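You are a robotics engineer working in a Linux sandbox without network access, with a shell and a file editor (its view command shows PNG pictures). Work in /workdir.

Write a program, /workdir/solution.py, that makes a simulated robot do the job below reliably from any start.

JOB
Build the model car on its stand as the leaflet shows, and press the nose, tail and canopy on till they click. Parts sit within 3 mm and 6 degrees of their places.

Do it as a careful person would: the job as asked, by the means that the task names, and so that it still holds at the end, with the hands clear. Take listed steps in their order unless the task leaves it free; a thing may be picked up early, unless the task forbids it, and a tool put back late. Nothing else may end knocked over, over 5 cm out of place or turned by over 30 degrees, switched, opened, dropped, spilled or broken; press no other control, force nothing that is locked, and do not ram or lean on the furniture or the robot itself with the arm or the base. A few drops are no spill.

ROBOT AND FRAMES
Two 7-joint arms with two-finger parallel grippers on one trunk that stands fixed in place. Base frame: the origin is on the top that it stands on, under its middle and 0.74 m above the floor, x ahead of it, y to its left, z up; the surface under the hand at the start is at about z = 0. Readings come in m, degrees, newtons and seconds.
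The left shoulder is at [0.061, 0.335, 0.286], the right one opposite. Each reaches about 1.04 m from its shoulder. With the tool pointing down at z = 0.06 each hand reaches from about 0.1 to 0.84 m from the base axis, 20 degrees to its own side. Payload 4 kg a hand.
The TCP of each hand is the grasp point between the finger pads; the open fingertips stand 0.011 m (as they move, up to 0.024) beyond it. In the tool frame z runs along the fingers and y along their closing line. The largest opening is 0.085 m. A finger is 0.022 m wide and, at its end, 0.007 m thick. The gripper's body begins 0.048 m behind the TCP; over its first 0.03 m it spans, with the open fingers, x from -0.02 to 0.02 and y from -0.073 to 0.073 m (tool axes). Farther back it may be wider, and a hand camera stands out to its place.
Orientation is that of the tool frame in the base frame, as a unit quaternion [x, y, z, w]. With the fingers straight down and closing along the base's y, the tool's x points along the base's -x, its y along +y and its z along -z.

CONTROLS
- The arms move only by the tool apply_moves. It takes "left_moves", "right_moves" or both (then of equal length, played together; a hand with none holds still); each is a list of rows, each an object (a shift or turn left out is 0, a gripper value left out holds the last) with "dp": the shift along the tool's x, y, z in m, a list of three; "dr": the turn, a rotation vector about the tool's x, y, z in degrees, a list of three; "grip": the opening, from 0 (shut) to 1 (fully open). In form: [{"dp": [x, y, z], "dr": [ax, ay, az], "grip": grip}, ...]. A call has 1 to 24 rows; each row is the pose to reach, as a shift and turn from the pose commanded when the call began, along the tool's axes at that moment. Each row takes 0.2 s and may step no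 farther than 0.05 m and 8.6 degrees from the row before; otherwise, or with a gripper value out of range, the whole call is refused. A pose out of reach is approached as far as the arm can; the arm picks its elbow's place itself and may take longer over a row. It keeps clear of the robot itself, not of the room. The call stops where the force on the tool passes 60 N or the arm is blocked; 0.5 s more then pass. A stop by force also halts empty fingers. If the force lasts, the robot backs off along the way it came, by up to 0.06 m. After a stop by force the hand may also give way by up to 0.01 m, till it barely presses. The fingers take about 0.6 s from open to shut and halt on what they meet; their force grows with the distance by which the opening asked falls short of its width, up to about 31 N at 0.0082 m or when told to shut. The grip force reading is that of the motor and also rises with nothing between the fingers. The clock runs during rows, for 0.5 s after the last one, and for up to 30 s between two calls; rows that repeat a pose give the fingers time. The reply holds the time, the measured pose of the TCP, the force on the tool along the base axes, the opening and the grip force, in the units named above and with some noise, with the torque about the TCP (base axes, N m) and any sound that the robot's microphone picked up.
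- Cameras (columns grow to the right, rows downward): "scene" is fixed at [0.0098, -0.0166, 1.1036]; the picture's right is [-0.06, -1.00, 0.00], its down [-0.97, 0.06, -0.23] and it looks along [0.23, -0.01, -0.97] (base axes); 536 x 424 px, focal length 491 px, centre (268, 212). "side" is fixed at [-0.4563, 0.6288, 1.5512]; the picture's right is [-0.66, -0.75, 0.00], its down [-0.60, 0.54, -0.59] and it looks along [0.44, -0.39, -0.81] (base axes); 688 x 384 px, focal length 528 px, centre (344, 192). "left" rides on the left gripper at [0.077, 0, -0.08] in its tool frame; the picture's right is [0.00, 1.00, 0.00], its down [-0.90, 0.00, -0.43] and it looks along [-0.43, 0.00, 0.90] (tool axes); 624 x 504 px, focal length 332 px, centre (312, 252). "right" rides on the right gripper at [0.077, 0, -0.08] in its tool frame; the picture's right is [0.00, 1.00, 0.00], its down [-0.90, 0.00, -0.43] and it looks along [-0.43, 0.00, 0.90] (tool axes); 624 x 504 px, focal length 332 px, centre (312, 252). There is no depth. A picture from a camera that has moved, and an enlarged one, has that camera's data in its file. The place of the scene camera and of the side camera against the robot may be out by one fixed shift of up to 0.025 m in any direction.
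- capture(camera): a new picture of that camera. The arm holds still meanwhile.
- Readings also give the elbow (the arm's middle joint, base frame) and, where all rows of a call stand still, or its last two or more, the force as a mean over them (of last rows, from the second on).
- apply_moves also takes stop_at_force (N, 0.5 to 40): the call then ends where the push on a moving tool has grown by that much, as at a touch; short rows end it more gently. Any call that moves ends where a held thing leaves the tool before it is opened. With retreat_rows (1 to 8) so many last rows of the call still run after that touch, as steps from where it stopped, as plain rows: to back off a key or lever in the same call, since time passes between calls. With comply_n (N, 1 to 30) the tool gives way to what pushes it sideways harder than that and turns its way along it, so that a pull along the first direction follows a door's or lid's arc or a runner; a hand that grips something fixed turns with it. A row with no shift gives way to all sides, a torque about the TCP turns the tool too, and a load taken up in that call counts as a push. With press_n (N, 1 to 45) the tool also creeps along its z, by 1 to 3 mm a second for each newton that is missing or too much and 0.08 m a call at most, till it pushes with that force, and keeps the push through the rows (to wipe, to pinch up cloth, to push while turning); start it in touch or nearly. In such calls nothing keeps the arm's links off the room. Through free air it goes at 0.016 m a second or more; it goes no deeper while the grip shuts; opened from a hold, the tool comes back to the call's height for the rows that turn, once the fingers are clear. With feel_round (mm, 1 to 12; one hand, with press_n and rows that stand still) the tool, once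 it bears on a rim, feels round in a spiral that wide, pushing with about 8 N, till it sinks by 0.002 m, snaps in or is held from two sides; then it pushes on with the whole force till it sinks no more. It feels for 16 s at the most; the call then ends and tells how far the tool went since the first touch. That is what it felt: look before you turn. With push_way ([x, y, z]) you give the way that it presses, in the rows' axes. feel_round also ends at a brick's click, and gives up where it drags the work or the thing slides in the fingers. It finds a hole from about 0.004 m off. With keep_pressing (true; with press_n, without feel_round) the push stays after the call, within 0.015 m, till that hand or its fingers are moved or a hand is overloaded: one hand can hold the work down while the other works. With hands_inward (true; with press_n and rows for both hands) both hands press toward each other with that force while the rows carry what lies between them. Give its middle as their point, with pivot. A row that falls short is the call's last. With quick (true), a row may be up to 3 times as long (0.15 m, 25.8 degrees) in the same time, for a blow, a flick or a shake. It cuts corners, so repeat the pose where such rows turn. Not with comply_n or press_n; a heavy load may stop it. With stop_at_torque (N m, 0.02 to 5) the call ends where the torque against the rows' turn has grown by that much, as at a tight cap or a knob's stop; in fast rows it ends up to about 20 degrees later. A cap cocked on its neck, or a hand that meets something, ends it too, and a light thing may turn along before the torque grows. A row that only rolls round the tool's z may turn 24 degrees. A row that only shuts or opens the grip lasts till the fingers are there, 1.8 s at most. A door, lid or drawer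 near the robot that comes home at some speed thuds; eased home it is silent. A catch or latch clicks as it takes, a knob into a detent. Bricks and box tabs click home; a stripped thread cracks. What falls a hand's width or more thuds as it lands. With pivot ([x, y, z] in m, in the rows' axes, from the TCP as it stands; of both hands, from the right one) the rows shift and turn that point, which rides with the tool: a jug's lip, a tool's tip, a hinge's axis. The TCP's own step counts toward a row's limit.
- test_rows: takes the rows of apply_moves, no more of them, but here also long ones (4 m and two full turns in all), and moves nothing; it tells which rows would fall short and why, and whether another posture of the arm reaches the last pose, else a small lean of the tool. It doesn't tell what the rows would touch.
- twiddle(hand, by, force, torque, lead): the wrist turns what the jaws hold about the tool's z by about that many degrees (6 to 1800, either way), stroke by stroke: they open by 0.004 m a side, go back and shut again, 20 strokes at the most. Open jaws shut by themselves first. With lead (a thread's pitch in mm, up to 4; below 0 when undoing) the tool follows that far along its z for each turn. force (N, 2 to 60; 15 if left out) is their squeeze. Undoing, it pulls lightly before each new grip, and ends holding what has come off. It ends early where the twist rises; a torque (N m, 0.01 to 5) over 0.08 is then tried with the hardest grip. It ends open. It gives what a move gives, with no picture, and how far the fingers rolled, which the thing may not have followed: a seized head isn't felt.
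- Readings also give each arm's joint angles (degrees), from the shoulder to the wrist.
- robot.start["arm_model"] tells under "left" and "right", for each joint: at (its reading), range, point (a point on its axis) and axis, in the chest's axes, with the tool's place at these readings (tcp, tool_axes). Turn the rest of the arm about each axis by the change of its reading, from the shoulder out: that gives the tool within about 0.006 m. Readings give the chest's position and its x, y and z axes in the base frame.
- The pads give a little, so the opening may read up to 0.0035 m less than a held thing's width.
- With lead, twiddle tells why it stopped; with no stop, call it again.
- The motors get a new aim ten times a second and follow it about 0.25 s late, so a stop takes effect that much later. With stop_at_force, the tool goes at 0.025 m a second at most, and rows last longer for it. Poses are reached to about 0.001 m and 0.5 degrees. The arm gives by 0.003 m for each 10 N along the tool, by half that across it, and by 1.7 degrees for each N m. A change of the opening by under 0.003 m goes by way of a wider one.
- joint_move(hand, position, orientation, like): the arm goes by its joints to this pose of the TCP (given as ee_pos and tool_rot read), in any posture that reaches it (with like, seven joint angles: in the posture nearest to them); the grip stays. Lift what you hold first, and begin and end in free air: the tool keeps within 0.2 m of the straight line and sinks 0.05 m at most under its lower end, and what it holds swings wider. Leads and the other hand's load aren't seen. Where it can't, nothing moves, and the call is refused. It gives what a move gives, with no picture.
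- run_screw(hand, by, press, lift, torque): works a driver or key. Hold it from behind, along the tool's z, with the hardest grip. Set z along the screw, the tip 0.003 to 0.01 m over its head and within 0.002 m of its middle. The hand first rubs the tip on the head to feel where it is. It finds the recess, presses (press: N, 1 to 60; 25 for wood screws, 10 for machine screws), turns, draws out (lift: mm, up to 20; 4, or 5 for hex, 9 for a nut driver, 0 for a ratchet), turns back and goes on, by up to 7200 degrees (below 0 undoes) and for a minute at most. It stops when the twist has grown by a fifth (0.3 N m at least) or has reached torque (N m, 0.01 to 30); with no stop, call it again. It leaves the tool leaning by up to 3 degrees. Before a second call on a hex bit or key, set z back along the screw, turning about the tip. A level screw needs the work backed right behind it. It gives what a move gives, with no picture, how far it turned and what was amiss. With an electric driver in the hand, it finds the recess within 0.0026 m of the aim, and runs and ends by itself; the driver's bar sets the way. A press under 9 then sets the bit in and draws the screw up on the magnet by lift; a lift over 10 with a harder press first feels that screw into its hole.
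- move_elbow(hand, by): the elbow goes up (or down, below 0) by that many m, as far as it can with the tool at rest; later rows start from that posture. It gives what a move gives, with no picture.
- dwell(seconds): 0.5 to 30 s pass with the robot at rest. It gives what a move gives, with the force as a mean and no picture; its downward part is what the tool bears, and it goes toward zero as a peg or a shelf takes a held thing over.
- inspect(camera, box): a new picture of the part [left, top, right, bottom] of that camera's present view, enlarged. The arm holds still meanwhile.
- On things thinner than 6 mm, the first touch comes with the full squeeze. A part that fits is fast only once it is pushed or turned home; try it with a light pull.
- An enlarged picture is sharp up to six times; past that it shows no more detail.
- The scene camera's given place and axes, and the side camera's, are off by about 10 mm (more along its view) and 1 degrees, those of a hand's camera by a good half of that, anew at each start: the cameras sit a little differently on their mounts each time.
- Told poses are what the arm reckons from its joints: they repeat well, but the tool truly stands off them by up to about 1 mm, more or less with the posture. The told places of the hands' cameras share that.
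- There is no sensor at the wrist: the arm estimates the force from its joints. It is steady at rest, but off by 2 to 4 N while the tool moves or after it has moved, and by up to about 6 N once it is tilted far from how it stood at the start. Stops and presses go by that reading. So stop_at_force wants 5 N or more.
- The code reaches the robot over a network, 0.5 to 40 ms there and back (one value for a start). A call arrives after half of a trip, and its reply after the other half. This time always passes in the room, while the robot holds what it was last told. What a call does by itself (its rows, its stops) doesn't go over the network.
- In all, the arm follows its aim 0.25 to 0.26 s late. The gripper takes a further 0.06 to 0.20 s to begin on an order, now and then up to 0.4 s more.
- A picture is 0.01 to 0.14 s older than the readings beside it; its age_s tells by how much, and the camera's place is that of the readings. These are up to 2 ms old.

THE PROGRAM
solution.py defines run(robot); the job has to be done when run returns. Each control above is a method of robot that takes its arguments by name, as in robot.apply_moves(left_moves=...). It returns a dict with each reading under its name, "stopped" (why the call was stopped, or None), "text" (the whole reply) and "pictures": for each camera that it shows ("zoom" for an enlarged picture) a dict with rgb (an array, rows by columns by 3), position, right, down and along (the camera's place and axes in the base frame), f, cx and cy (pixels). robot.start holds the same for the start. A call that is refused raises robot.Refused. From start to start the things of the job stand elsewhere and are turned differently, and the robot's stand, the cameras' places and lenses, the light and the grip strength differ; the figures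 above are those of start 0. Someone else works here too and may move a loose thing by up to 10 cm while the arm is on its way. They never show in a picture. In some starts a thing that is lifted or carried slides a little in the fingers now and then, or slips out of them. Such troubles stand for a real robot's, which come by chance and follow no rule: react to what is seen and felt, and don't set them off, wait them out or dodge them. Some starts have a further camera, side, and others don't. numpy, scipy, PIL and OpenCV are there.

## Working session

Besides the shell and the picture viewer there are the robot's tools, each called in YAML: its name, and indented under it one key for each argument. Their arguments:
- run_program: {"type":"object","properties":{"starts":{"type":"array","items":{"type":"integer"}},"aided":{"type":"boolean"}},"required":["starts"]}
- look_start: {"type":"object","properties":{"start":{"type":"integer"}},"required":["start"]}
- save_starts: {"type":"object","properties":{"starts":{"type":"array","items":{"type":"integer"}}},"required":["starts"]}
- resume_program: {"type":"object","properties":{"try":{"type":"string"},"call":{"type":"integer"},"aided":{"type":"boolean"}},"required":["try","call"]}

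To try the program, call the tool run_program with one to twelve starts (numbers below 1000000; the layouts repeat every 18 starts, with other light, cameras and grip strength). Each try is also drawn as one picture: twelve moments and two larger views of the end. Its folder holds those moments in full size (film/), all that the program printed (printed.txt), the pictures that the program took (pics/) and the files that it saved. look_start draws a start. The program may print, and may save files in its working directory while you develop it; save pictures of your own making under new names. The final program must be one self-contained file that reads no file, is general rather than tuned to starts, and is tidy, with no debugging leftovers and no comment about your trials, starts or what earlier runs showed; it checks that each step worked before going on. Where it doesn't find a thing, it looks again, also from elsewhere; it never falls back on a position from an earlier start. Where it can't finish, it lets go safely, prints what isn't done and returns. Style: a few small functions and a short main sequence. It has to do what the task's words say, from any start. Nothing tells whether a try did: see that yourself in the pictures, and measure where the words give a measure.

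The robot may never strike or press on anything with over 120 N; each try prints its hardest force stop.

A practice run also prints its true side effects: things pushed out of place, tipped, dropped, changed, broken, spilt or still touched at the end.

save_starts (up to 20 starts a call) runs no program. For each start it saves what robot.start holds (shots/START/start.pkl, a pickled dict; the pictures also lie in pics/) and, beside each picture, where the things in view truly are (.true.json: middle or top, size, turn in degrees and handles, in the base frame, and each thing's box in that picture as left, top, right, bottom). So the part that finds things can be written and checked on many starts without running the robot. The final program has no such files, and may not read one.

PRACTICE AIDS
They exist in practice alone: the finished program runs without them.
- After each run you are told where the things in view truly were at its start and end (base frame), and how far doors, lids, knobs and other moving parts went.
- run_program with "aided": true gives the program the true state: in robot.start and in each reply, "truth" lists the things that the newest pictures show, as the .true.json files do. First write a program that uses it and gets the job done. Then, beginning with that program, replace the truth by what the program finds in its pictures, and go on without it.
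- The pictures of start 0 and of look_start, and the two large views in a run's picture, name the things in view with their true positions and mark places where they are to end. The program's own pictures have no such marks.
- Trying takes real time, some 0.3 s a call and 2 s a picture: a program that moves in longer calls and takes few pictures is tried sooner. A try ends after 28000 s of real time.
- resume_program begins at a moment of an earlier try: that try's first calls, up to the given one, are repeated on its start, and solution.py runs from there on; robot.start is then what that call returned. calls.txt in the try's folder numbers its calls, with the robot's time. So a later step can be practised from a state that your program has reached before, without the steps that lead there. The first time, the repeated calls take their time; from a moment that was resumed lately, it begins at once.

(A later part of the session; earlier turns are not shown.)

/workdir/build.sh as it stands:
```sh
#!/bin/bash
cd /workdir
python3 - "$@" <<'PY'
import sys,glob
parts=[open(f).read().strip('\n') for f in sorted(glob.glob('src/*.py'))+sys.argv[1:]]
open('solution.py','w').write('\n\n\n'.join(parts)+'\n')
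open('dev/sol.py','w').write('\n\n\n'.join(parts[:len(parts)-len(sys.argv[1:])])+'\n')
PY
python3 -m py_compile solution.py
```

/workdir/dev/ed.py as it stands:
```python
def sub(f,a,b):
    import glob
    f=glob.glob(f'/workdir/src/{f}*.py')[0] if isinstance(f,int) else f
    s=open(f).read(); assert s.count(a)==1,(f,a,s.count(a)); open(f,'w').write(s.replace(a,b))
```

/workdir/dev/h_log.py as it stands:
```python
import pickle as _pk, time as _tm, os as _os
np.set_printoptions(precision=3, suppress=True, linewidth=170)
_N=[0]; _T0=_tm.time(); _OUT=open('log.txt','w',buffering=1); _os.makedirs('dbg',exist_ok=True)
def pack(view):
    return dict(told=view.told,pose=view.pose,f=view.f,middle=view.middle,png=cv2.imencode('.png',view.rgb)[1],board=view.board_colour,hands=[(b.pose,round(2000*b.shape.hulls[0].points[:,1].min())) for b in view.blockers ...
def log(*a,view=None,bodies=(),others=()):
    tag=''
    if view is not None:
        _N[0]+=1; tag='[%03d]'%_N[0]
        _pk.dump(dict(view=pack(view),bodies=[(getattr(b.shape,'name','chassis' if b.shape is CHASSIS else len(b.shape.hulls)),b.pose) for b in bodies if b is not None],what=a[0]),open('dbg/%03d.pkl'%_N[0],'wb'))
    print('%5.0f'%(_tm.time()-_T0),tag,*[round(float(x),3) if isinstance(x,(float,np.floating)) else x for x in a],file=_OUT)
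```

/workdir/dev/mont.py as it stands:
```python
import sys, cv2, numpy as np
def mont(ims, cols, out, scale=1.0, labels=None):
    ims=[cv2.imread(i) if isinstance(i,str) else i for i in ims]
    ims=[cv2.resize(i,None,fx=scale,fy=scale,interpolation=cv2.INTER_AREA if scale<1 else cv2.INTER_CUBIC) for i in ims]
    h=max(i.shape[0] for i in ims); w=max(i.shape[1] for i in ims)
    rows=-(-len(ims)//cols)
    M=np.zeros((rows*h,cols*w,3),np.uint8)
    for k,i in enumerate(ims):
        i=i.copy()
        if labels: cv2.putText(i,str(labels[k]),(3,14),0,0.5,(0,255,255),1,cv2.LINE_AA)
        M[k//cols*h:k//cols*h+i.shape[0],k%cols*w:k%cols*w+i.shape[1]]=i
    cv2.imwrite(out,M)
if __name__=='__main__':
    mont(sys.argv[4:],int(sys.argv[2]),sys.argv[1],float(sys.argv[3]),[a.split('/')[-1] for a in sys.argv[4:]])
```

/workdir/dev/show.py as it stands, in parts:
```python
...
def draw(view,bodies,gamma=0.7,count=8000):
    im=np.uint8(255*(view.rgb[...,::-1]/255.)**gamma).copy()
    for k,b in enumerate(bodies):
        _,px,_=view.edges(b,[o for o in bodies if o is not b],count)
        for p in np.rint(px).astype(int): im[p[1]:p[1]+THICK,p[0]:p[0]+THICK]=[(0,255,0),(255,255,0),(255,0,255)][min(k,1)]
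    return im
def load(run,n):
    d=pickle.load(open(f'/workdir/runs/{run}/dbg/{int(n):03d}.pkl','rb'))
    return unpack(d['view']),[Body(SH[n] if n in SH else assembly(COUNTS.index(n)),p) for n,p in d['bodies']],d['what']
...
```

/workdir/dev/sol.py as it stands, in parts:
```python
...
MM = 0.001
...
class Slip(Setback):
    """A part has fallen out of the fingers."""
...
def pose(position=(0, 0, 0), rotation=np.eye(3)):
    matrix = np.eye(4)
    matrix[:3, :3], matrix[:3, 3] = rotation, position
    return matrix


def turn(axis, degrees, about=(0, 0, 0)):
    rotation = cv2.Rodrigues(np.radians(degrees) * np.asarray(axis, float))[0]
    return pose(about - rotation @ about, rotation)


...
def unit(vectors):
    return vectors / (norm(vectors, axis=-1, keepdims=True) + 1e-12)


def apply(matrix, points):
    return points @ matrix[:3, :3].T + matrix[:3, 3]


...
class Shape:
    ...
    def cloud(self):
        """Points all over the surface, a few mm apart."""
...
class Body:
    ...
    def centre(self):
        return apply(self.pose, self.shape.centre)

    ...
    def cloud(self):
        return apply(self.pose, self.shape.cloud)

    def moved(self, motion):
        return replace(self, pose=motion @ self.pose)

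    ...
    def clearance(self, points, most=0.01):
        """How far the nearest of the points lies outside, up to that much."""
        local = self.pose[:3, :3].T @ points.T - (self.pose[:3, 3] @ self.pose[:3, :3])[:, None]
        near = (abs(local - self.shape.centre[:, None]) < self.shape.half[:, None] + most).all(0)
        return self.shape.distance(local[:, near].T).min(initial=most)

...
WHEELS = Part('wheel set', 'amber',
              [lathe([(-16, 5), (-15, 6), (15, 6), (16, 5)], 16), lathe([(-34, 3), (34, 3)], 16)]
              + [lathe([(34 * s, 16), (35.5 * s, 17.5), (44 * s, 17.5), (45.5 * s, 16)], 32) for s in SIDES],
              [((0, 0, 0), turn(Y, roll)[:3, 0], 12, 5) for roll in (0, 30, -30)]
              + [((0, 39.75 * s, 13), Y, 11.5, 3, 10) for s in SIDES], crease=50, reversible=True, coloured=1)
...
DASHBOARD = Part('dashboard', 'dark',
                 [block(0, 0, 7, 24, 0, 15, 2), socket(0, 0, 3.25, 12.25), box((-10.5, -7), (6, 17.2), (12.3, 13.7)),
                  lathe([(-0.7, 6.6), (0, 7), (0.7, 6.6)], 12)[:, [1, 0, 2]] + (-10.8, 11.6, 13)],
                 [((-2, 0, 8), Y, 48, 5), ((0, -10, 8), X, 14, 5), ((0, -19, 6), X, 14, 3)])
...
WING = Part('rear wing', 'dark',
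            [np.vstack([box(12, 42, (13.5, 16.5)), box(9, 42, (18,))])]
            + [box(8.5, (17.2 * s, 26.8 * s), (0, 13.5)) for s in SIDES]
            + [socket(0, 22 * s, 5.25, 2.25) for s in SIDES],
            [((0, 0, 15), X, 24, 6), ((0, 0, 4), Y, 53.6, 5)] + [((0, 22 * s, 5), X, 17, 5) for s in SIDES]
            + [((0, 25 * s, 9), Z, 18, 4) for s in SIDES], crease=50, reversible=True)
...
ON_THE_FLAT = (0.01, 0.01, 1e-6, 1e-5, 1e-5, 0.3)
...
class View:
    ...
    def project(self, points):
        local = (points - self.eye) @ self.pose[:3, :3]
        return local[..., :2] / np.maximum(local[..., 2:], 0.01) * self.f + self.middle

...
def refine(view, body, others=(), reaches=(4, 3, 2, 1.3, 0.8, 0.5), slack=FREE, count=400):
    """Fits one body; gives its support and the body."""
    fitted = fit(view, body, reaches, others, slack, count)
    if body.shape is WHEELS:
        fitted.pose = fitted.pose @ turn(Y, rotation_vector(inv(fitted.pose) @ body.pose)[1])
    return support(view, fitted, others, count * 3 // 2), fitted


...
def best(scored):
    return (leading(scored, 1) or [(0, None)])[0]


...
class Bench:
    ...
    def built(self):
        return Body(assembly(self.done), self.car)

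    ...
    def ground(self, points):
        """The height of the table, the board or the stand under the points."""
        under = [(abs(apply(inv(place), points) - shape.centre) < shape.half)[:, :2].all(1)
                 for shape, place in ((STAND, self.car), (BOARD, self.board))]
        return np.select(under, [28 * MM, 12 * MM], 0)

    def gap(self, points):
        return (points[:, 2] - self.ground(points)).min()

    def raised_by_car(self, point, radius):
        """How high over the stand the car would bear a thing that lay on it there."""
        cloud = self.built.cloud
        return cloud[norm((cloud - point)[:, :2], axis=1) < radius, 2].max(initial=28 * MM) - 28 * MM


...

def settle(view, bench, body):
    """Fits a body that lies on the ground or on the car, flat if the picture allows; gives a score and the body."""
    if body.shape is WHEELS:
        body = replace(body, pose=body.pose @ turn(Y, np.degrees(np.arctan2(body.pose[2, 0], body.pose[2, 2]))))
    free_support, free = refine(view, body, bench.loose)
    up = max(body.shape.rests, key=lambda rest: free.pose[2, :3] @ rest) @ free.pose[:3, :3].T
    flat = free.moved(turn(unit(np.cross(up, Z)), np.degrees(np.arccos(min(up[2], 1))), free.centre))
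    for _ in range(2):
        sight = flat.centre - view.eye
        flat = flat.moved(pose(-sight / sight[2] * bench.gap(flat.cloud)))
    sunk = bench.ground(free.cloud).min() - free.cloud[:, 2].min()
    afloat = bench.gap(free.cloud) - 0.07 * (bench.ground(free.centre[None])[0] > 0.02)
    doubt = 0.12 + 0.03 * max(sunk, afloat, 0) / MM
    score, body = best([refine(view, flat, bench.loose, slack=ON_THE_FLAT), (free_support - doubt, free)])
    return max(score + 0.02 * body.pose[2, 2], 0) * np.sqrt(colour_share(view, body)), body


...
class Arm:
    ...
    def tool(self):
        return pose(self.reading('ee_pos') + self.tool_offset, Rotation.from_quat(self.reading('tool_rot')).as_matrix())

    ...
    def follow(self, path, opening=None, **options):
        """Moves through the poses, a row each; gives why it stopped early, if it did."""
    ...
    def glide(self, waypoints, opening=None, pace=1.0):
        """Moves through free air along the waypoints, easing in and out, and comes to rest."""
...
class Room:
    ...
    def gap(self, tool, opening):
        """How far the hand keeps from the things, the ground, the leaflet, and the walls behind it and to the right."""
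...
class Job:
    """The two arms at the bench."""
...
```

```bash
cd /workdir && PYTHONPATH=dev python3 - <<'E'
from ed import sub
sub(4,'''def settle(view, bench, body):
    """Fits a body that lies on the ground or on the car, flat if the picture allows; gives a score and the body."""
    if body.shape is WHEELS:
        body = replace(body, pose=body.pose @ turn(Y, np.degrees(np.arctan2(body.pose[2, 0], body.pose[2, 2]))))
    free_support, free = refine(view, body, bench.loose)
    up = max(body.shape.rests, key=lambda rest: free.pose[2, :3] @ rest) @ free.pose[:3, :3].T
    flat = free.moved(turn(unit(np.cross(up, Z)), np.degrees(np.arccos(min(up[2], 1))), free.centre))
    for _ in range(2):
        sight = flat.centre - view.eye
        flat = flat.moved(pose(-sight / sight[2] * bench.gap(flat.cloud)))
    sunk = bench.ground(free.cloud).min() - free.cloud[:, 2].min()
    afloat = bench.gap(free.cloud) - 0.07 * (bench.ground(free.centre[None])[0] > 0.02)
    doubt = 0.12 + 0.03 * max(sunk, afloat, 0) / MM
    score, body = best([refine(view, flat, bench.loose, slack=ON_THE_FLAT), (free_support - doubt, free)])
''','''def laid_flat(view, bench, body):
    """The body turned onto its nearest side, and moved along the line of sight till it lies on the ground or the car."""
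    up = max(body.shape.rests, key=lambda rest: body.pose[2, :3] @ rest) @ body.pose[:3, :3].T
    body = body.moved(turn(unit(np.cross(up, Z)), np.degrees(np.arccos(min(up[2], 1))), body.centre))
    rising = (view.eye - body.centre) / (view.eye - body.centre)[2]
    for _ in range(2):
        body = body.moved(pose(-rising * bench.gap(body.cloud)))
    if bench.depth_in_car(body) > 2.5 * MM:
        while (depth := bench.depth_in_car(body)) > 0.5 * MM:
            body = body.moved(pose(rising * depth))
    return body


def settle(view, bench, body):
    """Fits a body that lies on the ground or on the car, flat if the picture allows; gives a score and the body."""
    if body.shape is WHEELS:
        body = replace(body, pose=body.pose @ turn(Y, np.degrees(np.arctan2(body.pose[2, 0], body.pose[2, 2]))))
    free_support, free = refine(view, body, bench.loose)
    sunk = max(bench.ground(free.cloud).min() - free.cloud[:, 2].min(), bench.depth_in_car(free) - 5 * MM)
    afloat = bench.gap(free.cloud) - 0.07 * (bench.ground(free.centre[None])[0] > 0.02)
    doubt = 0.12 + 0.03 * max(sunk, afloat, 0) / MM
    score, body = best([refine(view, laid_flat(view, bench, free), bench.loose, slack=ON_THE_FLAT), (free_support - doubt, free)])
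''')
sub(4,'''    def raised_by_car(self''','''    def depth_in_car(self, body):
        return -self.built.clearance(body.cloud[::3], most=0)

    def raised_by_car(self''')
E
./build.sh dev/h_log.py && cp dev/final_036.py solution.py && cd dev && OMP_NUM_THREADS=1 python3 t_124.py; cat t_find.py; cat ev.sh g.sh
```

```text
0.6705981465880371 [-0.001  0.002 -0.005]
True [0.329 0.046 0.025] 0.254601298409605 0.7397180924802925 [0.312 0.069 0.084] [-0.  0. -1.] 31.793317079544067
True [ 0.298 -0.057  0.025] 0.054080590151060155 0.5150652268381802 [ 0.313 -0.019  0.106] [0.363 0.682 0.635] 5.28571081161499
from data import *
import time
from multiprocessing import Pool
CLOSE=pickle.load(open('/workdir/dev/close.pkl','rb'))
def bcol(v,car): return np.median(colours_at(v,apply(car,np.array(list(product(range(-160,161,8),range(-100,121,8),[12])))*MM)[np.array([abs(x)>140 or abs(y)>76 for x,y in product(range(-160,161,8),range(-100,121,8))])]),0)
def err(b,t): return norm(b.centre-t['centre'])/MM, (0 if b.shape is WHEELS else np.degrees(np.arccos(np.clip(b.pose[2,2],-1,1)))-t['tilt']), (np.degrees(np.arctan2(b.pose[1,0],b.pose[0,0]))-t['yaw']+(180 if b.shape is PANEL else 0)+90)%(180 if b.shape.reversible else 360)-90
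def one(s):
    d=data(s); out=[]; t0=time.time(); B={}; n=0; bench=Bench(d['views'][0]['car']); found=bench.loose
    for w in d['views']:
        v=unpack(w['wide']); car=w['car']
        if w['arm'] not in B: B[w['arm']]=bcol(v,car)
        v.board_colour=B[w['arm']]
        for colour in list(PALETTE)[1:]:
            tried=[]
            while True:
                parts=[p for p in KIND.values() if p.colour==colour]
                P=[(sp,L) for sp,L in patches(v,colour,found+[bench.built]) if abs(sp[1]-v.eye[1])<0.19 and 0.05<sp[0]<car[0,3]+0.22 and all(norm(sp-q)>0.008 for q in tried)]
                if not P or not any(map(bench.missing,parts)): break
                sp,L=P[0]; tried.append(sp); n+=1
                t,z=min(w['zooms'],key=lambda z:norm(z[0]['centre']-sp),default=(None,None))
                real=t is not None and norm(t['centre']-sp)<0.045
                z=unpack(z) if real else v; z.board_colour=v.board_colour
                sc,b=identify(z,bench,parts,sp,0.008+0.15*L)
                e=err(b,t) if real else (99,0,0); ok=real and KIND[t['name']] is b.shape and e[0]<4 and abs(e[1])<4 and abs(e[2])<4
                if (not ok and sc>0.25) or ok and sc<0.6: out.append(f"{s} {'ok ' if ok else 'BAD'} {sp[:2].round(2)} {b.shape.name} {sc:.2f} | {t['name'] if real else None} {np.round(e)}")
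                if sc>0.45: found.append(b)
    out.append(f'{s} found {len(found)} zooms {n} {time.time()-t0:.0f}s')
    return out
def close(s):
    d=data(s); out=[]; B={w['arm']:bcol(unpack(w['wide']),w['car']) for w in d['views'][::2]}
    for t,p in d['close']:
        v=unpack(p); part=KIND[t['name']]; c=np.array(t['centre']); t0=time.time()
        k=0 if c[1]>d['views'][0]['car'][1,3] else 2; v.board_colour=B[d['views'][k]['arm']]
        sc,b=identify(v,Bench(d['views'][k]['car']),[p for p in KIND.values() if p.colour==part.colour],c,0.02)
        out.append((s,t,sc,b,time.time()-t0))
    return [(s,t['name'],sc,b.shape is KIND[t['name']],err(b,t),dt) for s,t,sc,b,dt in out]
if __name__=='__main__':
    if sys.argv[1]=='wide':
        for o in Pool(2).map(one,STARTS): print('\n'.join(o))
    else:
        res=sum(Pool(2).map(close,STARTS),[])
        for n in KIND:
            r=[x for x in res if x[1]==n]
            print(n,'t%.1f'%np.mean([x[5] for x in r]),'score',np.percentile([x[2] for x in r],[0,20,50]).round(2),' '.join('%d:%.2f%s%s'%(s,sc,np.round(e),'' if ok else 'KIND') for s,_,sc,ok,e,_ in r if e[0]>2.6 or abs(e[1])>2 or abs(e[2])>2 or not ok))
#!/bin/bash
# ev.sh RUN : only the incidents
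/workdir/dev/events.sh $1 | sed -E 's/@[0-9]+ //g; s/the held thing left the t\|//g; s/SETBACK (the )?/!/g; s/ out of the fingers//g; s/wheel set/W/g; s/battery block/B/g; s/cabin floor/F/g; s/dashboard/D/g; s/side panel/P/g; s/rear wing/G/g; s/canopy/C/g; s/seat/S/g; s/nose/N/g; s/tail/T/g; s/p-?[0-9.]+\|/p|/g; s/\|/ /g' | cut -c1-${W:-420}
#!/bin/bash
# g.sh RUN FROM TO : log lines in that span of seconds
awk -v a=$2 -v b=$3 '$1>=a && $1<=b' /workdir/runs/$1/log.txt | grep -vE "${X:- elbow }" | sed -E 's/ +/ /g; s/(\.[0-9]{2})[0-9]+/\1/g; s/\[ /[/g; s/ \]/]/g' | sed -E "s/stopped in row [0-9]+ .(left|right) hand.: //; s/the force on the tool changed[^[]*/touch /; s/; the commanded[^[]*/ /" | cut -c1-${W:-130}
```

```bash
cd /workdir && cat > dev/h_slip3.py <<'E'
_START = int(_os.getcwd().rsplit('start', 1)[1]); _RNG = np.random.default_rng(_START + 1000 * int(_os.getcwd().rsplit('/', 1)[1][:3])); _LEFT = [0]; _TR=[None]
_carry = Job.carry_out
def carry(self, step):
    _LEFT[0] = {WING:3,DASHBOARD:2}.get(step.part, int(_RNG.random()<0.25))
    _carry(self, step)
Job.carry_out = carry
_insert = Job.insert
def insert(self, arm, step, place, height):
    if _LEFT[0]:
        _LEFT[0]-=1
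        to=apply(self.bench.car,_RNG.uniform(-1,1,3)*(0.11,0.05,0))
        arm.glide([pose((to-arm.tool[:3,3])*(1,1,0)) @ arm.aim@turn(Z,_RNG.uniform(-25,25))])
        arm.held = None
        arm.follow([arm.aim] * 2, arm.held_width + 0.005)
        tr=[t for t in arm.robot.capture(camera=arm.name).get('truth',[])]
        log('DROP', step.part.name, to[:2])
        _pk.dump(tr,open('dbg/truth%03d.pkl'%_N[0],'wb'))
        raise Slip(f'the {step.part.name} slipped out of the fingers')
    return _insert(self, arm, step, place, height)
Job.insert = insert
_print=print
def print(*a,**k):
    if not str(a[0]).startswith('Setback'): _print(*a,**k)
ATTEMPTS=16
E
./build.sh dev/h_log.py dev/h_slip3.py
```

```text
(no output)
```

run_program:
  starts: [3,6,9,14]
  aided: true

```text
start 3: the program ran to its end; ended at 2343 s after 935 calls; force stops 0; side effects: none; picture: runs/037_start3/film.png
truly, at the start (base frame, m): wheel set middle [0.152, 0.374, 0.018], turned 165.0 degrees; model seat middle [0.139, 0.275, 0.015], turned 1.0 degrees; side panel middle [0.154, -0.052, 0.018], turned -53.0 degrees; wheel set middle [0.344, 0.341, 0.03], turned -167.0 degrees; model seat middle [0.147, 0.034, 0.015], turned -76.0 degrees; side panel middle [0.466, 0.121, 0.03], turned -94.0 degrees; battery block middle [0.359, 0.175, 0.017], turned -180.0 degrees; cabin floor middle [0.259, 0.353, 0.02], turned 103.0 degrees; dashboard middle [0.134, 0.198, 0.01], turned -164.0 degrees; rear wing middle [0.453, -0.327, 0.021], turned -80.0 degrees; car nose middle [0.368, -0.42, 0.026], turned 138.0 degrees; car tail middle [0.346, -0.212, 0.033], turned 167.0 degrees; canopy middle [0.21, -0.279, 0.027], turned -24.0 degrees; car leaflet middle [0.619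, -0.019, 0.133], turned -91.0 degrees; coupe board middle [0.345, 0.005, 0.008], turned -90.0 degrees; chassis stand middle [0.305, 0.005, 0.04], turned -90.0 degrees
truly, at the end (base frame, m): wheel set middle [0.305, 0.077, 0.046], turned 90.0 degrees; model seat middle [0.293, 0.018, 0.073], turned -90.0 degrees; side panel middle [0.154, -0.052, 0.018], turned -53.0 degrees; wheel set middle [0.305, -0.068, 0.046], turned -90.0 degrees; model seat middle [0.316, 0.018, 0.073], turned -90.0 degrees; side panel middle [0.466, 0.121, 0.03], turned -94.0 degrees; battery block middle [0.305, 0.005, 0.045], turned 90.0 degrees; cabin floor middle [0.305, 0.005, 0.058], turned -90.0 degrees; dashboard middle [0.316, 0.015, 0.078], turned -90.0 degrees; rear wing middle [0.453, -0.327, 0.021], turned -81.0 degrees; car nose middle [0.368, -0.42, 0.026], turned 138.0 degrees; car tail middle [0.346, -0.212, 0.033], turned 167.0 degrees; canopy middle [0.21, -0.279, 0.027], turned -24.0 degrees; green t-shirt middle [0.627, 0.379, 0.046], its own corners (two of the hem, then the upper outer ends) [[0.725, 0.336, 0.002], [0.693, 0.355, 0.002], [0.724, 0.419, 0.031], [0.723, 0.405, 0.004]], the middle of its top edge [0.568, 0.4, 0.079], 13% lying open; orange t-shirt middle [0.615, -0.352, 0.044], its own corners (two of the hem, then the upper outer ends) [[0.521, -0.36, 0.003], [0.625, -0.333, 0.002], [0.534, -0.481, 0.012], [0.546, -0.293, 0.001]], the middle of its top edge [0.725, -0.384, 0.004], 12% lying open
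Stopped: no dashboard is to be seen. Not mounted: dashboard, side panel, side panel, nose, tail, canopy, rear wing.

start 6: the program ran to its end; ended at 417 s after 202 calls; force stops 0; side effects: none; picture: runs/037_start6/film.png
truly, at the start (base frame, m): wheel set middle [0.393, 0.418, 0.024], turned 61.0 degrees; model seat middle [0.393, -0.028, 0.027], turned 81.0 degrees; side panel middle [0.439, 0.139, 0.03], turned 159.0 degrees; wheel set middle [0.179, 0.218, 0.024], turned 55.0 degrees; model seat middle [0.208, -0.123, 0.027], turned 30.0 degrees; side panel middle [0.493, -0.051, 0.03], turned -80.0 degrees; battery block middle [0.313, 0.426, 0.011], turned 90.0 degrees; cabin floor middle [0.146, 0.06, 0.014], turned -140.0 degrees; dashboard middle [0.437, 0.192, 0.022], turned -94.0 degrees; rear wing middle [0.467, -0.201, 0.021], turned -106.0 degrees; car nose middle [0.144, -0.217, 0.018], turned -87.0 degrees; car tail middle [0.319, -0.213, 0.033], turned -42.0 degrees; canopy middle [0.396, -0.43, 0.021], turned -8.0 degrees; green t-shirt middle [0.626, 0.379, 0.046], its own corners (two of the hem, then the upper outer ends) [[0.725, 0.337, 0.002], [0.693, 0.355, 0.002], [0.723, 0.419, 0.031], [0.722, 0.405, 0.004]], the middle of its top edge [0.568, 0.401, 0.079], 13% lying open; car leaflet middle [0.62, 0.005, 0.133], turned -90.0 degrees; chassis stand middle [0.305, 0.005, 0.04], turned -90.0 degrees
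truly, at the end (base frame, m): wheel set middle [0.304, -0.067, 0.046], turned -90.0 degrees; model seat middle [0.457, -0.032, 0.027], turned 12.0 degrees; side panel middle [0.439, 0.139, 0.03], turned 159.0 degrees; wheel set middle [0.305, 0.077, 0.046], turned 90.0 degrees; model seat middle [0.208, -0.123, 0.027], turned 30.0 degrees; side panel middle [0.493, -0.051, 0.03], turned -80.0 degrees; battery block middle [0.305, 0.005, 0.045], turned -90.0 degrees; cabin floor middle [0.403, -0.035, 0.02], turned -98.0 degrees; dashboard middle [0.437, 0.192, 0.022], turned -94.0 degrees; rear wing middle [0.467, -0.201, 0.021], turned -106.0 degrees; car nose middle [0.144, -0.217, 0.018], turned -87.0 degrees; car tail middle [0.319, -0.213, 0.033], turned -42.0 degrees; canopy middle [0.396, -0.43, 0.021], turned -8.0 degrees; green t-shirt middle [0.626, 0.379, 0.046], its own corners (two of the hem, then the upper outer ends) [[0.725, 0.337, 0.002], [0.693, 0.355, 0.002], [0.723, 0.419, 0.031], [0.722, 0.405, 0.004]], the middle of its top edge [0.568, 0.401, 0.079], 13% lying open; orange t-shirt middle [0.615, -0.352, 0.044], its own corners (two of the hem, then the upper outer ends) [[0.521, -0.36, 0.003], [0.626, -0.333, 0.002], [0.534, -0.481, 0.012], [0.546, -0.292, 0.001]], the middle of its top edge [0.725, -0.384, 0.004], 12% lying open
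Stopped: the cabin floor cannot be gripped where it lies. Not mounted: cabin floor, seat, seat, dashboard, side panel, side panel, nose, tail, canopy, rear wing.

start 9: the program ran to its end; ended at 1574 s after 673 calls; force stops 0; side effects: none; picture: runs/037_start9/film.png
truly, at the start (base frame, m): wheel set middle [0.48, 0.376, 0.024], turned -13.0 degrees; model seat middle [0.398, -0.087, 0.027], turned 34.0 degrees; side panel middle [0.264, 0.304, 0.03], turned 85.0 degrees; wheel set middle [0.144, 0.228, 0.018], turned -120.0 degrees; model seat middle [0.159, 0.149, 0.015], turned 58.0 degrees; side panel middle [0.466, -0.022, 0.03], turned 88.0 degrees; battery block middle [0.328, 0.377, 0.011], turned 93.0 degrees; cabin floor middle [0.181, 0.348, 0.017], turned -24.0 degrees; dashboard middle [0.181, 0.071, 0.018], turned 110.0 degrees; rear wing middle [0.146, -0.248, 0.009], turned 152.0 degrees; car nose middle [0.422, -0.343, 0.03], turned 73.0 degrees; car tail middle [0.409, -0.235, 0.033], turned -168.0 degrees; canopy middle [0.339, -0.47, 0.023], turned 156.0 degrees; car leaflet middle [0.622, -0.056, 0.133], turned -92.0 degrees; green t-shirt middle [0.626, 0.329, 0.046], its own corners (two of the hem, then the upper outer ends) [[0.725, 0.287, 0.002], [0.693, 0.305, 0.002], [0.723, 0.369, 0.031], [0.722, 0.355, 0.004]], the middle of its top edge [0.568, 0.351, 0.079], 13% lying open; chassis stand middle [0.305, -0.045, 0.04], turned -90.0 degrees
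truly, at the end (base frame, m): wheel set middle [0.305, -0.116, 0.046], turned -90.0 degrees; model seat middle [0.317, -0.031, 0.073], turned -90.0 degrees; side panel middle [0.264, 0.304, 0.03], turned 85.0 degrees; wheel set middle [0.305, 0.028, 0.046], turned -90.0 degrees; model seat middle [0.294, -0.031, 0.073], turned -90.0 degrees; side panel middle [0.466, -0.022, 0.03], turned 88.0 degrees; battery block middle [0.305, -0.044, 0.045], turned -90.0 degrees; cabin floor middle [0.305, -0.044, 0.058], turned -90.0 degrees; dashboard middle [0.319, 0.024, 0.063], turned -3.0 degrees; rear wing middle [0.146, -0.248, 0.009], turned 152.0 degrees; car nose middle [0.422, -0.343, 0.03], turned 73.0 degrees; car tail middle [0.409, -0.235, 0.033], turned -168.0 degrees; canopy middle [0.339, -0.47, 0.023], turned 156.0 degrees; green t-shirt middle [0.626, 0.329, 0.046], its own corners (two of the hem, then the upper outer ends) [[0.725, 0.287, 0.002], [0.693, 0.305, 0.002], [0.723, 0.369, 0.031], [0.722, 0.355, 0.004]], the middle of its top edge [0.568, 0.351, 0.079], 13% lying open; orange t-shirt middle [0.615, -0.402, 0.044], its own corners (two of the hem, then the upper outer ends) [[0.521, -0.41, 0.003], [0.626, -0.383, 0.002], [0.534, -0.531, 0.012], [0.546, -0.342, 0.001]], the middle of its top edge [0.725, -0.434, 0.004], 12% lying open
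Stopped: the dashboard does not sit in its place. Not mounted: dashboard, side panel, side panel, nose, tail, canopy, rear wing.

start 14: the program ran to its end; ended at 2090 s after 915 calls; force stops 0; side effects: none; picture: runs/037_start14/film.png
truly, at the start (base frame, m): wheel set middle [0.39, 0.375, 0.024], turned -6.0 degrees; model seat middle [0.465, 0.208, 0.027], turned 16.0 degrees; side panel middle [0.458, 0.051, 0.03], turned 8.0 degrees; wheel set middle [0.151, 0.325, 0.018], turned 155.0 degrees; model seat middle [0.285, 0.295, 0.027], turned 62.0 degrees; side panel middle [0.436, -0.027, 0.03], turned -12.0 degrees; battery block middle [0.456, 0.403, 0.017], turned -9.0 degrees; cabin floor middle [0.289, 0.416, 0.017], turned 55.0 degrees; dashboard middle [0.237, 0.187, 0.022], turned -177.0 degrees; rear wing middle [0.401, -0.347, 0.021], turned -166.0 degrees; car nose middle [0.145, -0.021, 0.018], turned 49.0 degrees; car tail middle [0.437, -0.107, 0.033], turned -98.0 degrees; canopy middle [0.293, -0.297, 0.027], turned -19.0 degrees; chassis stand middle [0.305, 0.005, 0.04], turned -90.0 degrees; coupe board middle [0.345, 0.005, 0.008], turned -90.0 degrees; green t-shirt middle [0.626, 0.379, 0.046], its own corners (two of the hem, then the upper outer ends) [[0.725, 0.337, 0.002], [0.693, 0.355, 0.002], [0.723, 0.419, 0.031], [0.722, 0.405, 0.004]], the middle of its top edge [0.568, 0.401, 0.079], 13% lying open
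truly, at the end (base frame, m): wheel set middle [0.305, -0.066, 0.046], turned -90.0 degrees; model seat middle [0.317, 0.019, 0.073], turned -90.0 degrees; side panel middle [0.458, 0.051, 0.03], turned 8.0 degrees; wheel set middle [0.305, 0.078, 0.047], turned 90.0 degrees; model seat middle [0.294, 0.019, 0.073], turned -90.0 degrees; side panel middle [0.436, -0.027, 0.03], turned -12.0 degrees; battery block middle [0.305, 0.006, 0.045], turned 90.0 degrees; cabin floor middle [0.305, 0.006, 0.058], turned -90.0 degrees; dashboard middle [0.286, 0.126, 0.038], turned -86.0 degrees; rear wing middle [0.401, -0.347, 0.021], turned -166.0 degrees; car nose middle [0.145, -0.021, 0.018], turned 49.0 degrees; car tail middle [0.437, -0.107, 0.033], turned -98.0 degrees; canopy middle [0.293, -0.297, 0.027], turned -19.0 degrees; green t-shirt middle [0.626, 0.379, 0.046], its own corners (two of the hem, then the upper outer ends) [[0.725, 0.337, 0.002], [0.693, 0.355, 0.002], [0.723, 0.419, 0.031], [0.722, 0.405, 0.004]], the middle of its top edge [0.568, 0.401, 0.079], 13% lying open; orange t-shirt middle [0.615, -0.352, 0.044], its own corners (two of the hem, then the upper outer ends) [[0.521, -0.36, 0.003], [0.626, -0.333, 0.002], [0.534, -0.481, 0.012], [0.546, -0.292, 0.001]], the middle of its top edge [0.725, -0.384, 0.004], 12% lying open
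Stopped: the dashboard is no longer there. Not mounted: dashboard, side panel, side panel, nose, tail, canopy, rear wing.
```

```bash
cd /workdir && cp dev/final_036.py solution.py; for s in 3 9 14 6; do echo == $s; grep -n "DROP" runs/037_start$s/log.txt; t=$(grep DROP runs/037_start$s/log.txt | tail -1 | awk '{print $1}'); X=" elbow | car | swing" W=120 dev/g.sh 037_start$s $t 99999 | head -26; done
```

```text
== 3
113:  231  DROP seat [ 0.31  -0.046]
212:  395  DROP seat [0.336 0.052]
248:  460  DROP dashboard [0.316 0.013]
 460 DROP dashboard [0.31 0.01]
 460 SETBACK the dashboard slipped out of the fingers
 464 [123] survey [0.31 0.01 0.] None
 465 [124] survey [0.31 0.01 0.] dashboard
 473 [125] found dashboard 0.41 [0.55 0.03 0.00] [-0.30 -0. -0.95]
 491 [126] found dashboard 0.43 [0.55 -0.09 0.02] [0.01 0.99 -0.12]
 498 [127] found dashboard 0.25 [0.55 0.14 0.02] [-0.20 0.90 0.36]
 500 [128] survey [0.36 0.25 0.] None
 503 [129] survey [0.36 -0.24 0.] None
 506 [130] survey [0.36 0.05 0.] None
 509 [131] survey [0.36 -0.04 0.] None
 513 [132] survey [0.36 0.45 0.] None
 516 [133] survey [0.36 -0.44 0.] None
 519 [134] survey [0.28 0.25 0.] None
 525 [135] survey [0.28 -0.24 0.] None
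 528 [136] survey [0.28 0.05 0.] None
 532 [137] survey [0.28 -0.04 0.] None
 535 [138] survey [0.28 0.45 0.] None
 538 [139] survey [0.28 -0.44 0.] None
 539 raised [-0.06 -0.31 0.68] [-9.1 -17.5 17.7 111.5 0. 74.5 26.4]
 539 stopped right out of reach [0.7 -0.6 0.3] [0.28 -0.44 0.36]
 542 [140] survey [0.36 0.25 0.] dashboard
 544 [141] survey [0.36 -0.24 0.] dashboard
 560 [142] found dashboard 0.30 [0.54 -0.07 0.01] [0.81 0. 0.57]
 568 [143] survey [0.36 0.05 0.] dashboard
 575 [144] found dashboard 0.31 [0.55 0.03 0.00] [-0.23 0.02 -0.97]
== 9
170:  341  DROP dashboard [ 0.311 -0.005]
 341 DROP dashboard [0.31 -0.00]
 341 SETBACK the dashboard slipped out of the fingers
 347 [089] survey [0.31 -0.00 0.] None
 348 [090] survey [0.31 -0.00 0.] dashboard
 356 [091] found dashboard 0.30 [0.54 -0.03 0.02] [0.13 -0.92 0.36]
 359 [092] survey [0.36 0.20 0.] None
 362 [093] survey [0.36 -0.29 0.] None
 365 [094] found dashboard 0.23 [0.42 -0.28 0.02] [-1. -0. -0.]
 367 [095] survey [0.36 0.00 0.] None
 370 [096] survey [0.36 -0.09 0.] None
 373 [097] survey [0.36 0.40 0.] None
 375 [098] survey [0.36 -0.49 0.] None
 377 [099] found dashboard 0.28 [0.41 -0.28 0.02] [0.81 0. 0.57]
 379 [100] survey [0.28 0.20 0.] None
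 382 [101] survey [0.28 -0.29 0.] None
 383 [102] found dashboard 0.27 [0.40 -0.28 0.03] [0. -1. 0.]
 386 [103] survey [0.28 0.00 0.] None
 390 [104] survey [0.28 -0.09 0.] None
 393 [105] survey [0.28 0.40 0.] None
 395 [106] survey [0.28 -0.49 0.] None
 396 [107] found dashboard 0.25 [0.41 -0.28 0.02] [0.81 -0. 0.57]
 397 raised [-0.04 -0.32 0.69] [-6.1 -14.3 29.3 108.3 0.3 74.4 34.9]
 397 stopped right out of reach [0.4 -1.2 -2.3] [0.28 -0.49 0.36]
 399 [108] survey [0.36 0.20 0.] dashboard
 403 [109] found dashboard 0.20 [0.55 0.09 0.02] [-0.52 0.59 0.61]
 407 [110] survey [0.36 -0.29 0.] dashboard
== 14
79:  172  DROP wheel set [0.297 0.086]
175:  332  DROP dashboard [0.347 0.101]
187:  357  DROP dashboard [0.286 0.116]
 357 DROP dashboard [0.28 0.11]
 357 SETBACK the dashboard slipped out of the fingers
 359 [098] survey [0.30 0.11 0.] None
 360 [099] survey [0.30 0.11 0.] dashboard
 368 [100] found dashboard 0.39 [0.56 0.02 0.01] [0.81 -0. 0.57]
 371 [101] survey [0.36 0.25 0.] None
 373 [102] survey [0.36 -0.24 0.] None
 375 [103] found dashboard 0.18 [0.46 0.03 0.02] [0.81 -0. 0.57]
 377 [104] survey [0.36 0.05 0.] None
 381 [105] survey [0.36 -0.04 0.] None
 383 [106] found rear wing 0.35 [0.45 0.04 0.02] [0.96 0. 0.25]
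 386 [107] survey [0.36 0.45 0.] None
 388 [108] survey [0.36 -0.44 0.] None
 390 [109] survey [0.28 0.25 0.] None
 394 [110] survey [0.28 -0.24 0.] None
 396 [111] found dashboard 0.19 [0.46 0.03 0.02] [0.81 -0. 0.57]
 399 [112] survey [0.28 0.05 0.] None
 403 [113] survey [0.28 -0.04 0.] None
 405 [114] found dashboard 0.31 [0.46 0.04 0.02] [0.99 0.13 0.03]
 408 [115] survey [0.28 0.45 0.] None
 411 [116] survey [0.28 -0.44 0.] None
 412 raised [-0.06 -0.31 0.68] [-8. -17.9 18.2 111.6 0.3 74.4 25.8]
 412 stopped right out of reach [3. 1. 0.6] [0.28 -0.44 0.36]
 414 [117] survey [0.36 0.25 0.] dashboard
 418 [118] found dashboard 0.22 [0.55 0.14 0.02] [0.13 -0.97 -0.16]
 422 [119] survey [0.36 -0.24 0.] dashboard
== 6
113:  236  DROP cabin floor [ 0.353 -0.044]
 236 DROP cabin floor [0.35 -0.04]
 236 SETBACK the cabin floor slipped out of the fingers
 241 [061] survey [0.35 -0.04 0.] None
 242 [062] found cabin floor 0.79 [0.38 -0.03 0.02] [0.05 -0.29 0.95]
 242 PLAN cabin floor right 2.02 0.05 [0.00 0. -1.] 0 286.2
 245 [063] before pick 0.82 [0.24 -0.04 0.07] [-0.27 0.03 -0.08]
 248 gripped 0.04 0.05 31.6 [-2.8 -2. 22.] [-2.24 2.74 10.64]
 250 SETBACK the cabin floor was not caught
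 251 raised [0.32 -0.23 0.59] [20.3 42.7 -22.5 74. 4.2 79.8 39.6]
 251 stopped right out of reach [0.8 -0.1 -1.4] [0.43 -0.03 0.17]
 253 [064] survey [0.36 -0.03 0.] None
 254 [065] found cabin floor 0.9 [0.40 -0.03 0.02] [0. -0. 1.]
 261 SETBACK the cabin floor cannot be gripped where it lies
 264 [066] survey [0.36 -0.03 0.] None
 265 [067] found cabin floor 0.87 [0.40 -0.03 0.02] [0. -0. 1.]
 271 SETBACK the cabin floor cannot be gripped where it lies
 273 [068] survey [0.36 -0.03 0.] None
 274 [069] found cabin floor 0.89 [0.40 -0.03 0.02] [0. -0. 1.]
 280 SETBACK the cabin floor cannot be gripped where it lies
 282 [070] survey [0.36 -0.03 0.] None
 284 [071] found cabin floor 0.89 [0.40 -0.03 0.02] [0. -0. 1.]
 289 SETBACK the cabin floor cannot be gripped where it lies
 292 [072] survey [0.36 -0.03 0.] None
 294 [073] found cabin floor 0.88 [0.40 -0.03 0.02] [0. -0. 1.]
 300 SETBACK the cabin floor cannot be gripped where it lies
 303 [074] survey [0.36 -0.03 0.] None
```

```bash
cd /workdir && python3 - <<'E'
import sys; sys.path.insert(0,'dev')
from show import *
ims=[]
for r,n in (('037_start3',124),('037_start9',90),('037_start14',99),('037_start6',64)):
    v,b,w=load(r,n); c=v.project(np.array([0.32,0.005 if r!='037_start9' else -0.045,0.03])).astype(int)
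    im=draw(v,[])[max(c[1]-100,0):c[1]+100,max(c[0]-150,0):c[0]+150]
    ims.append(cv2.resize(im,(600,400),interpolation=cv2.INTER_CUBIC))
mont(ims,2,'/workdir/v/a.png',1,['3','9','14','6'])
E
```

```text
(no output)
```

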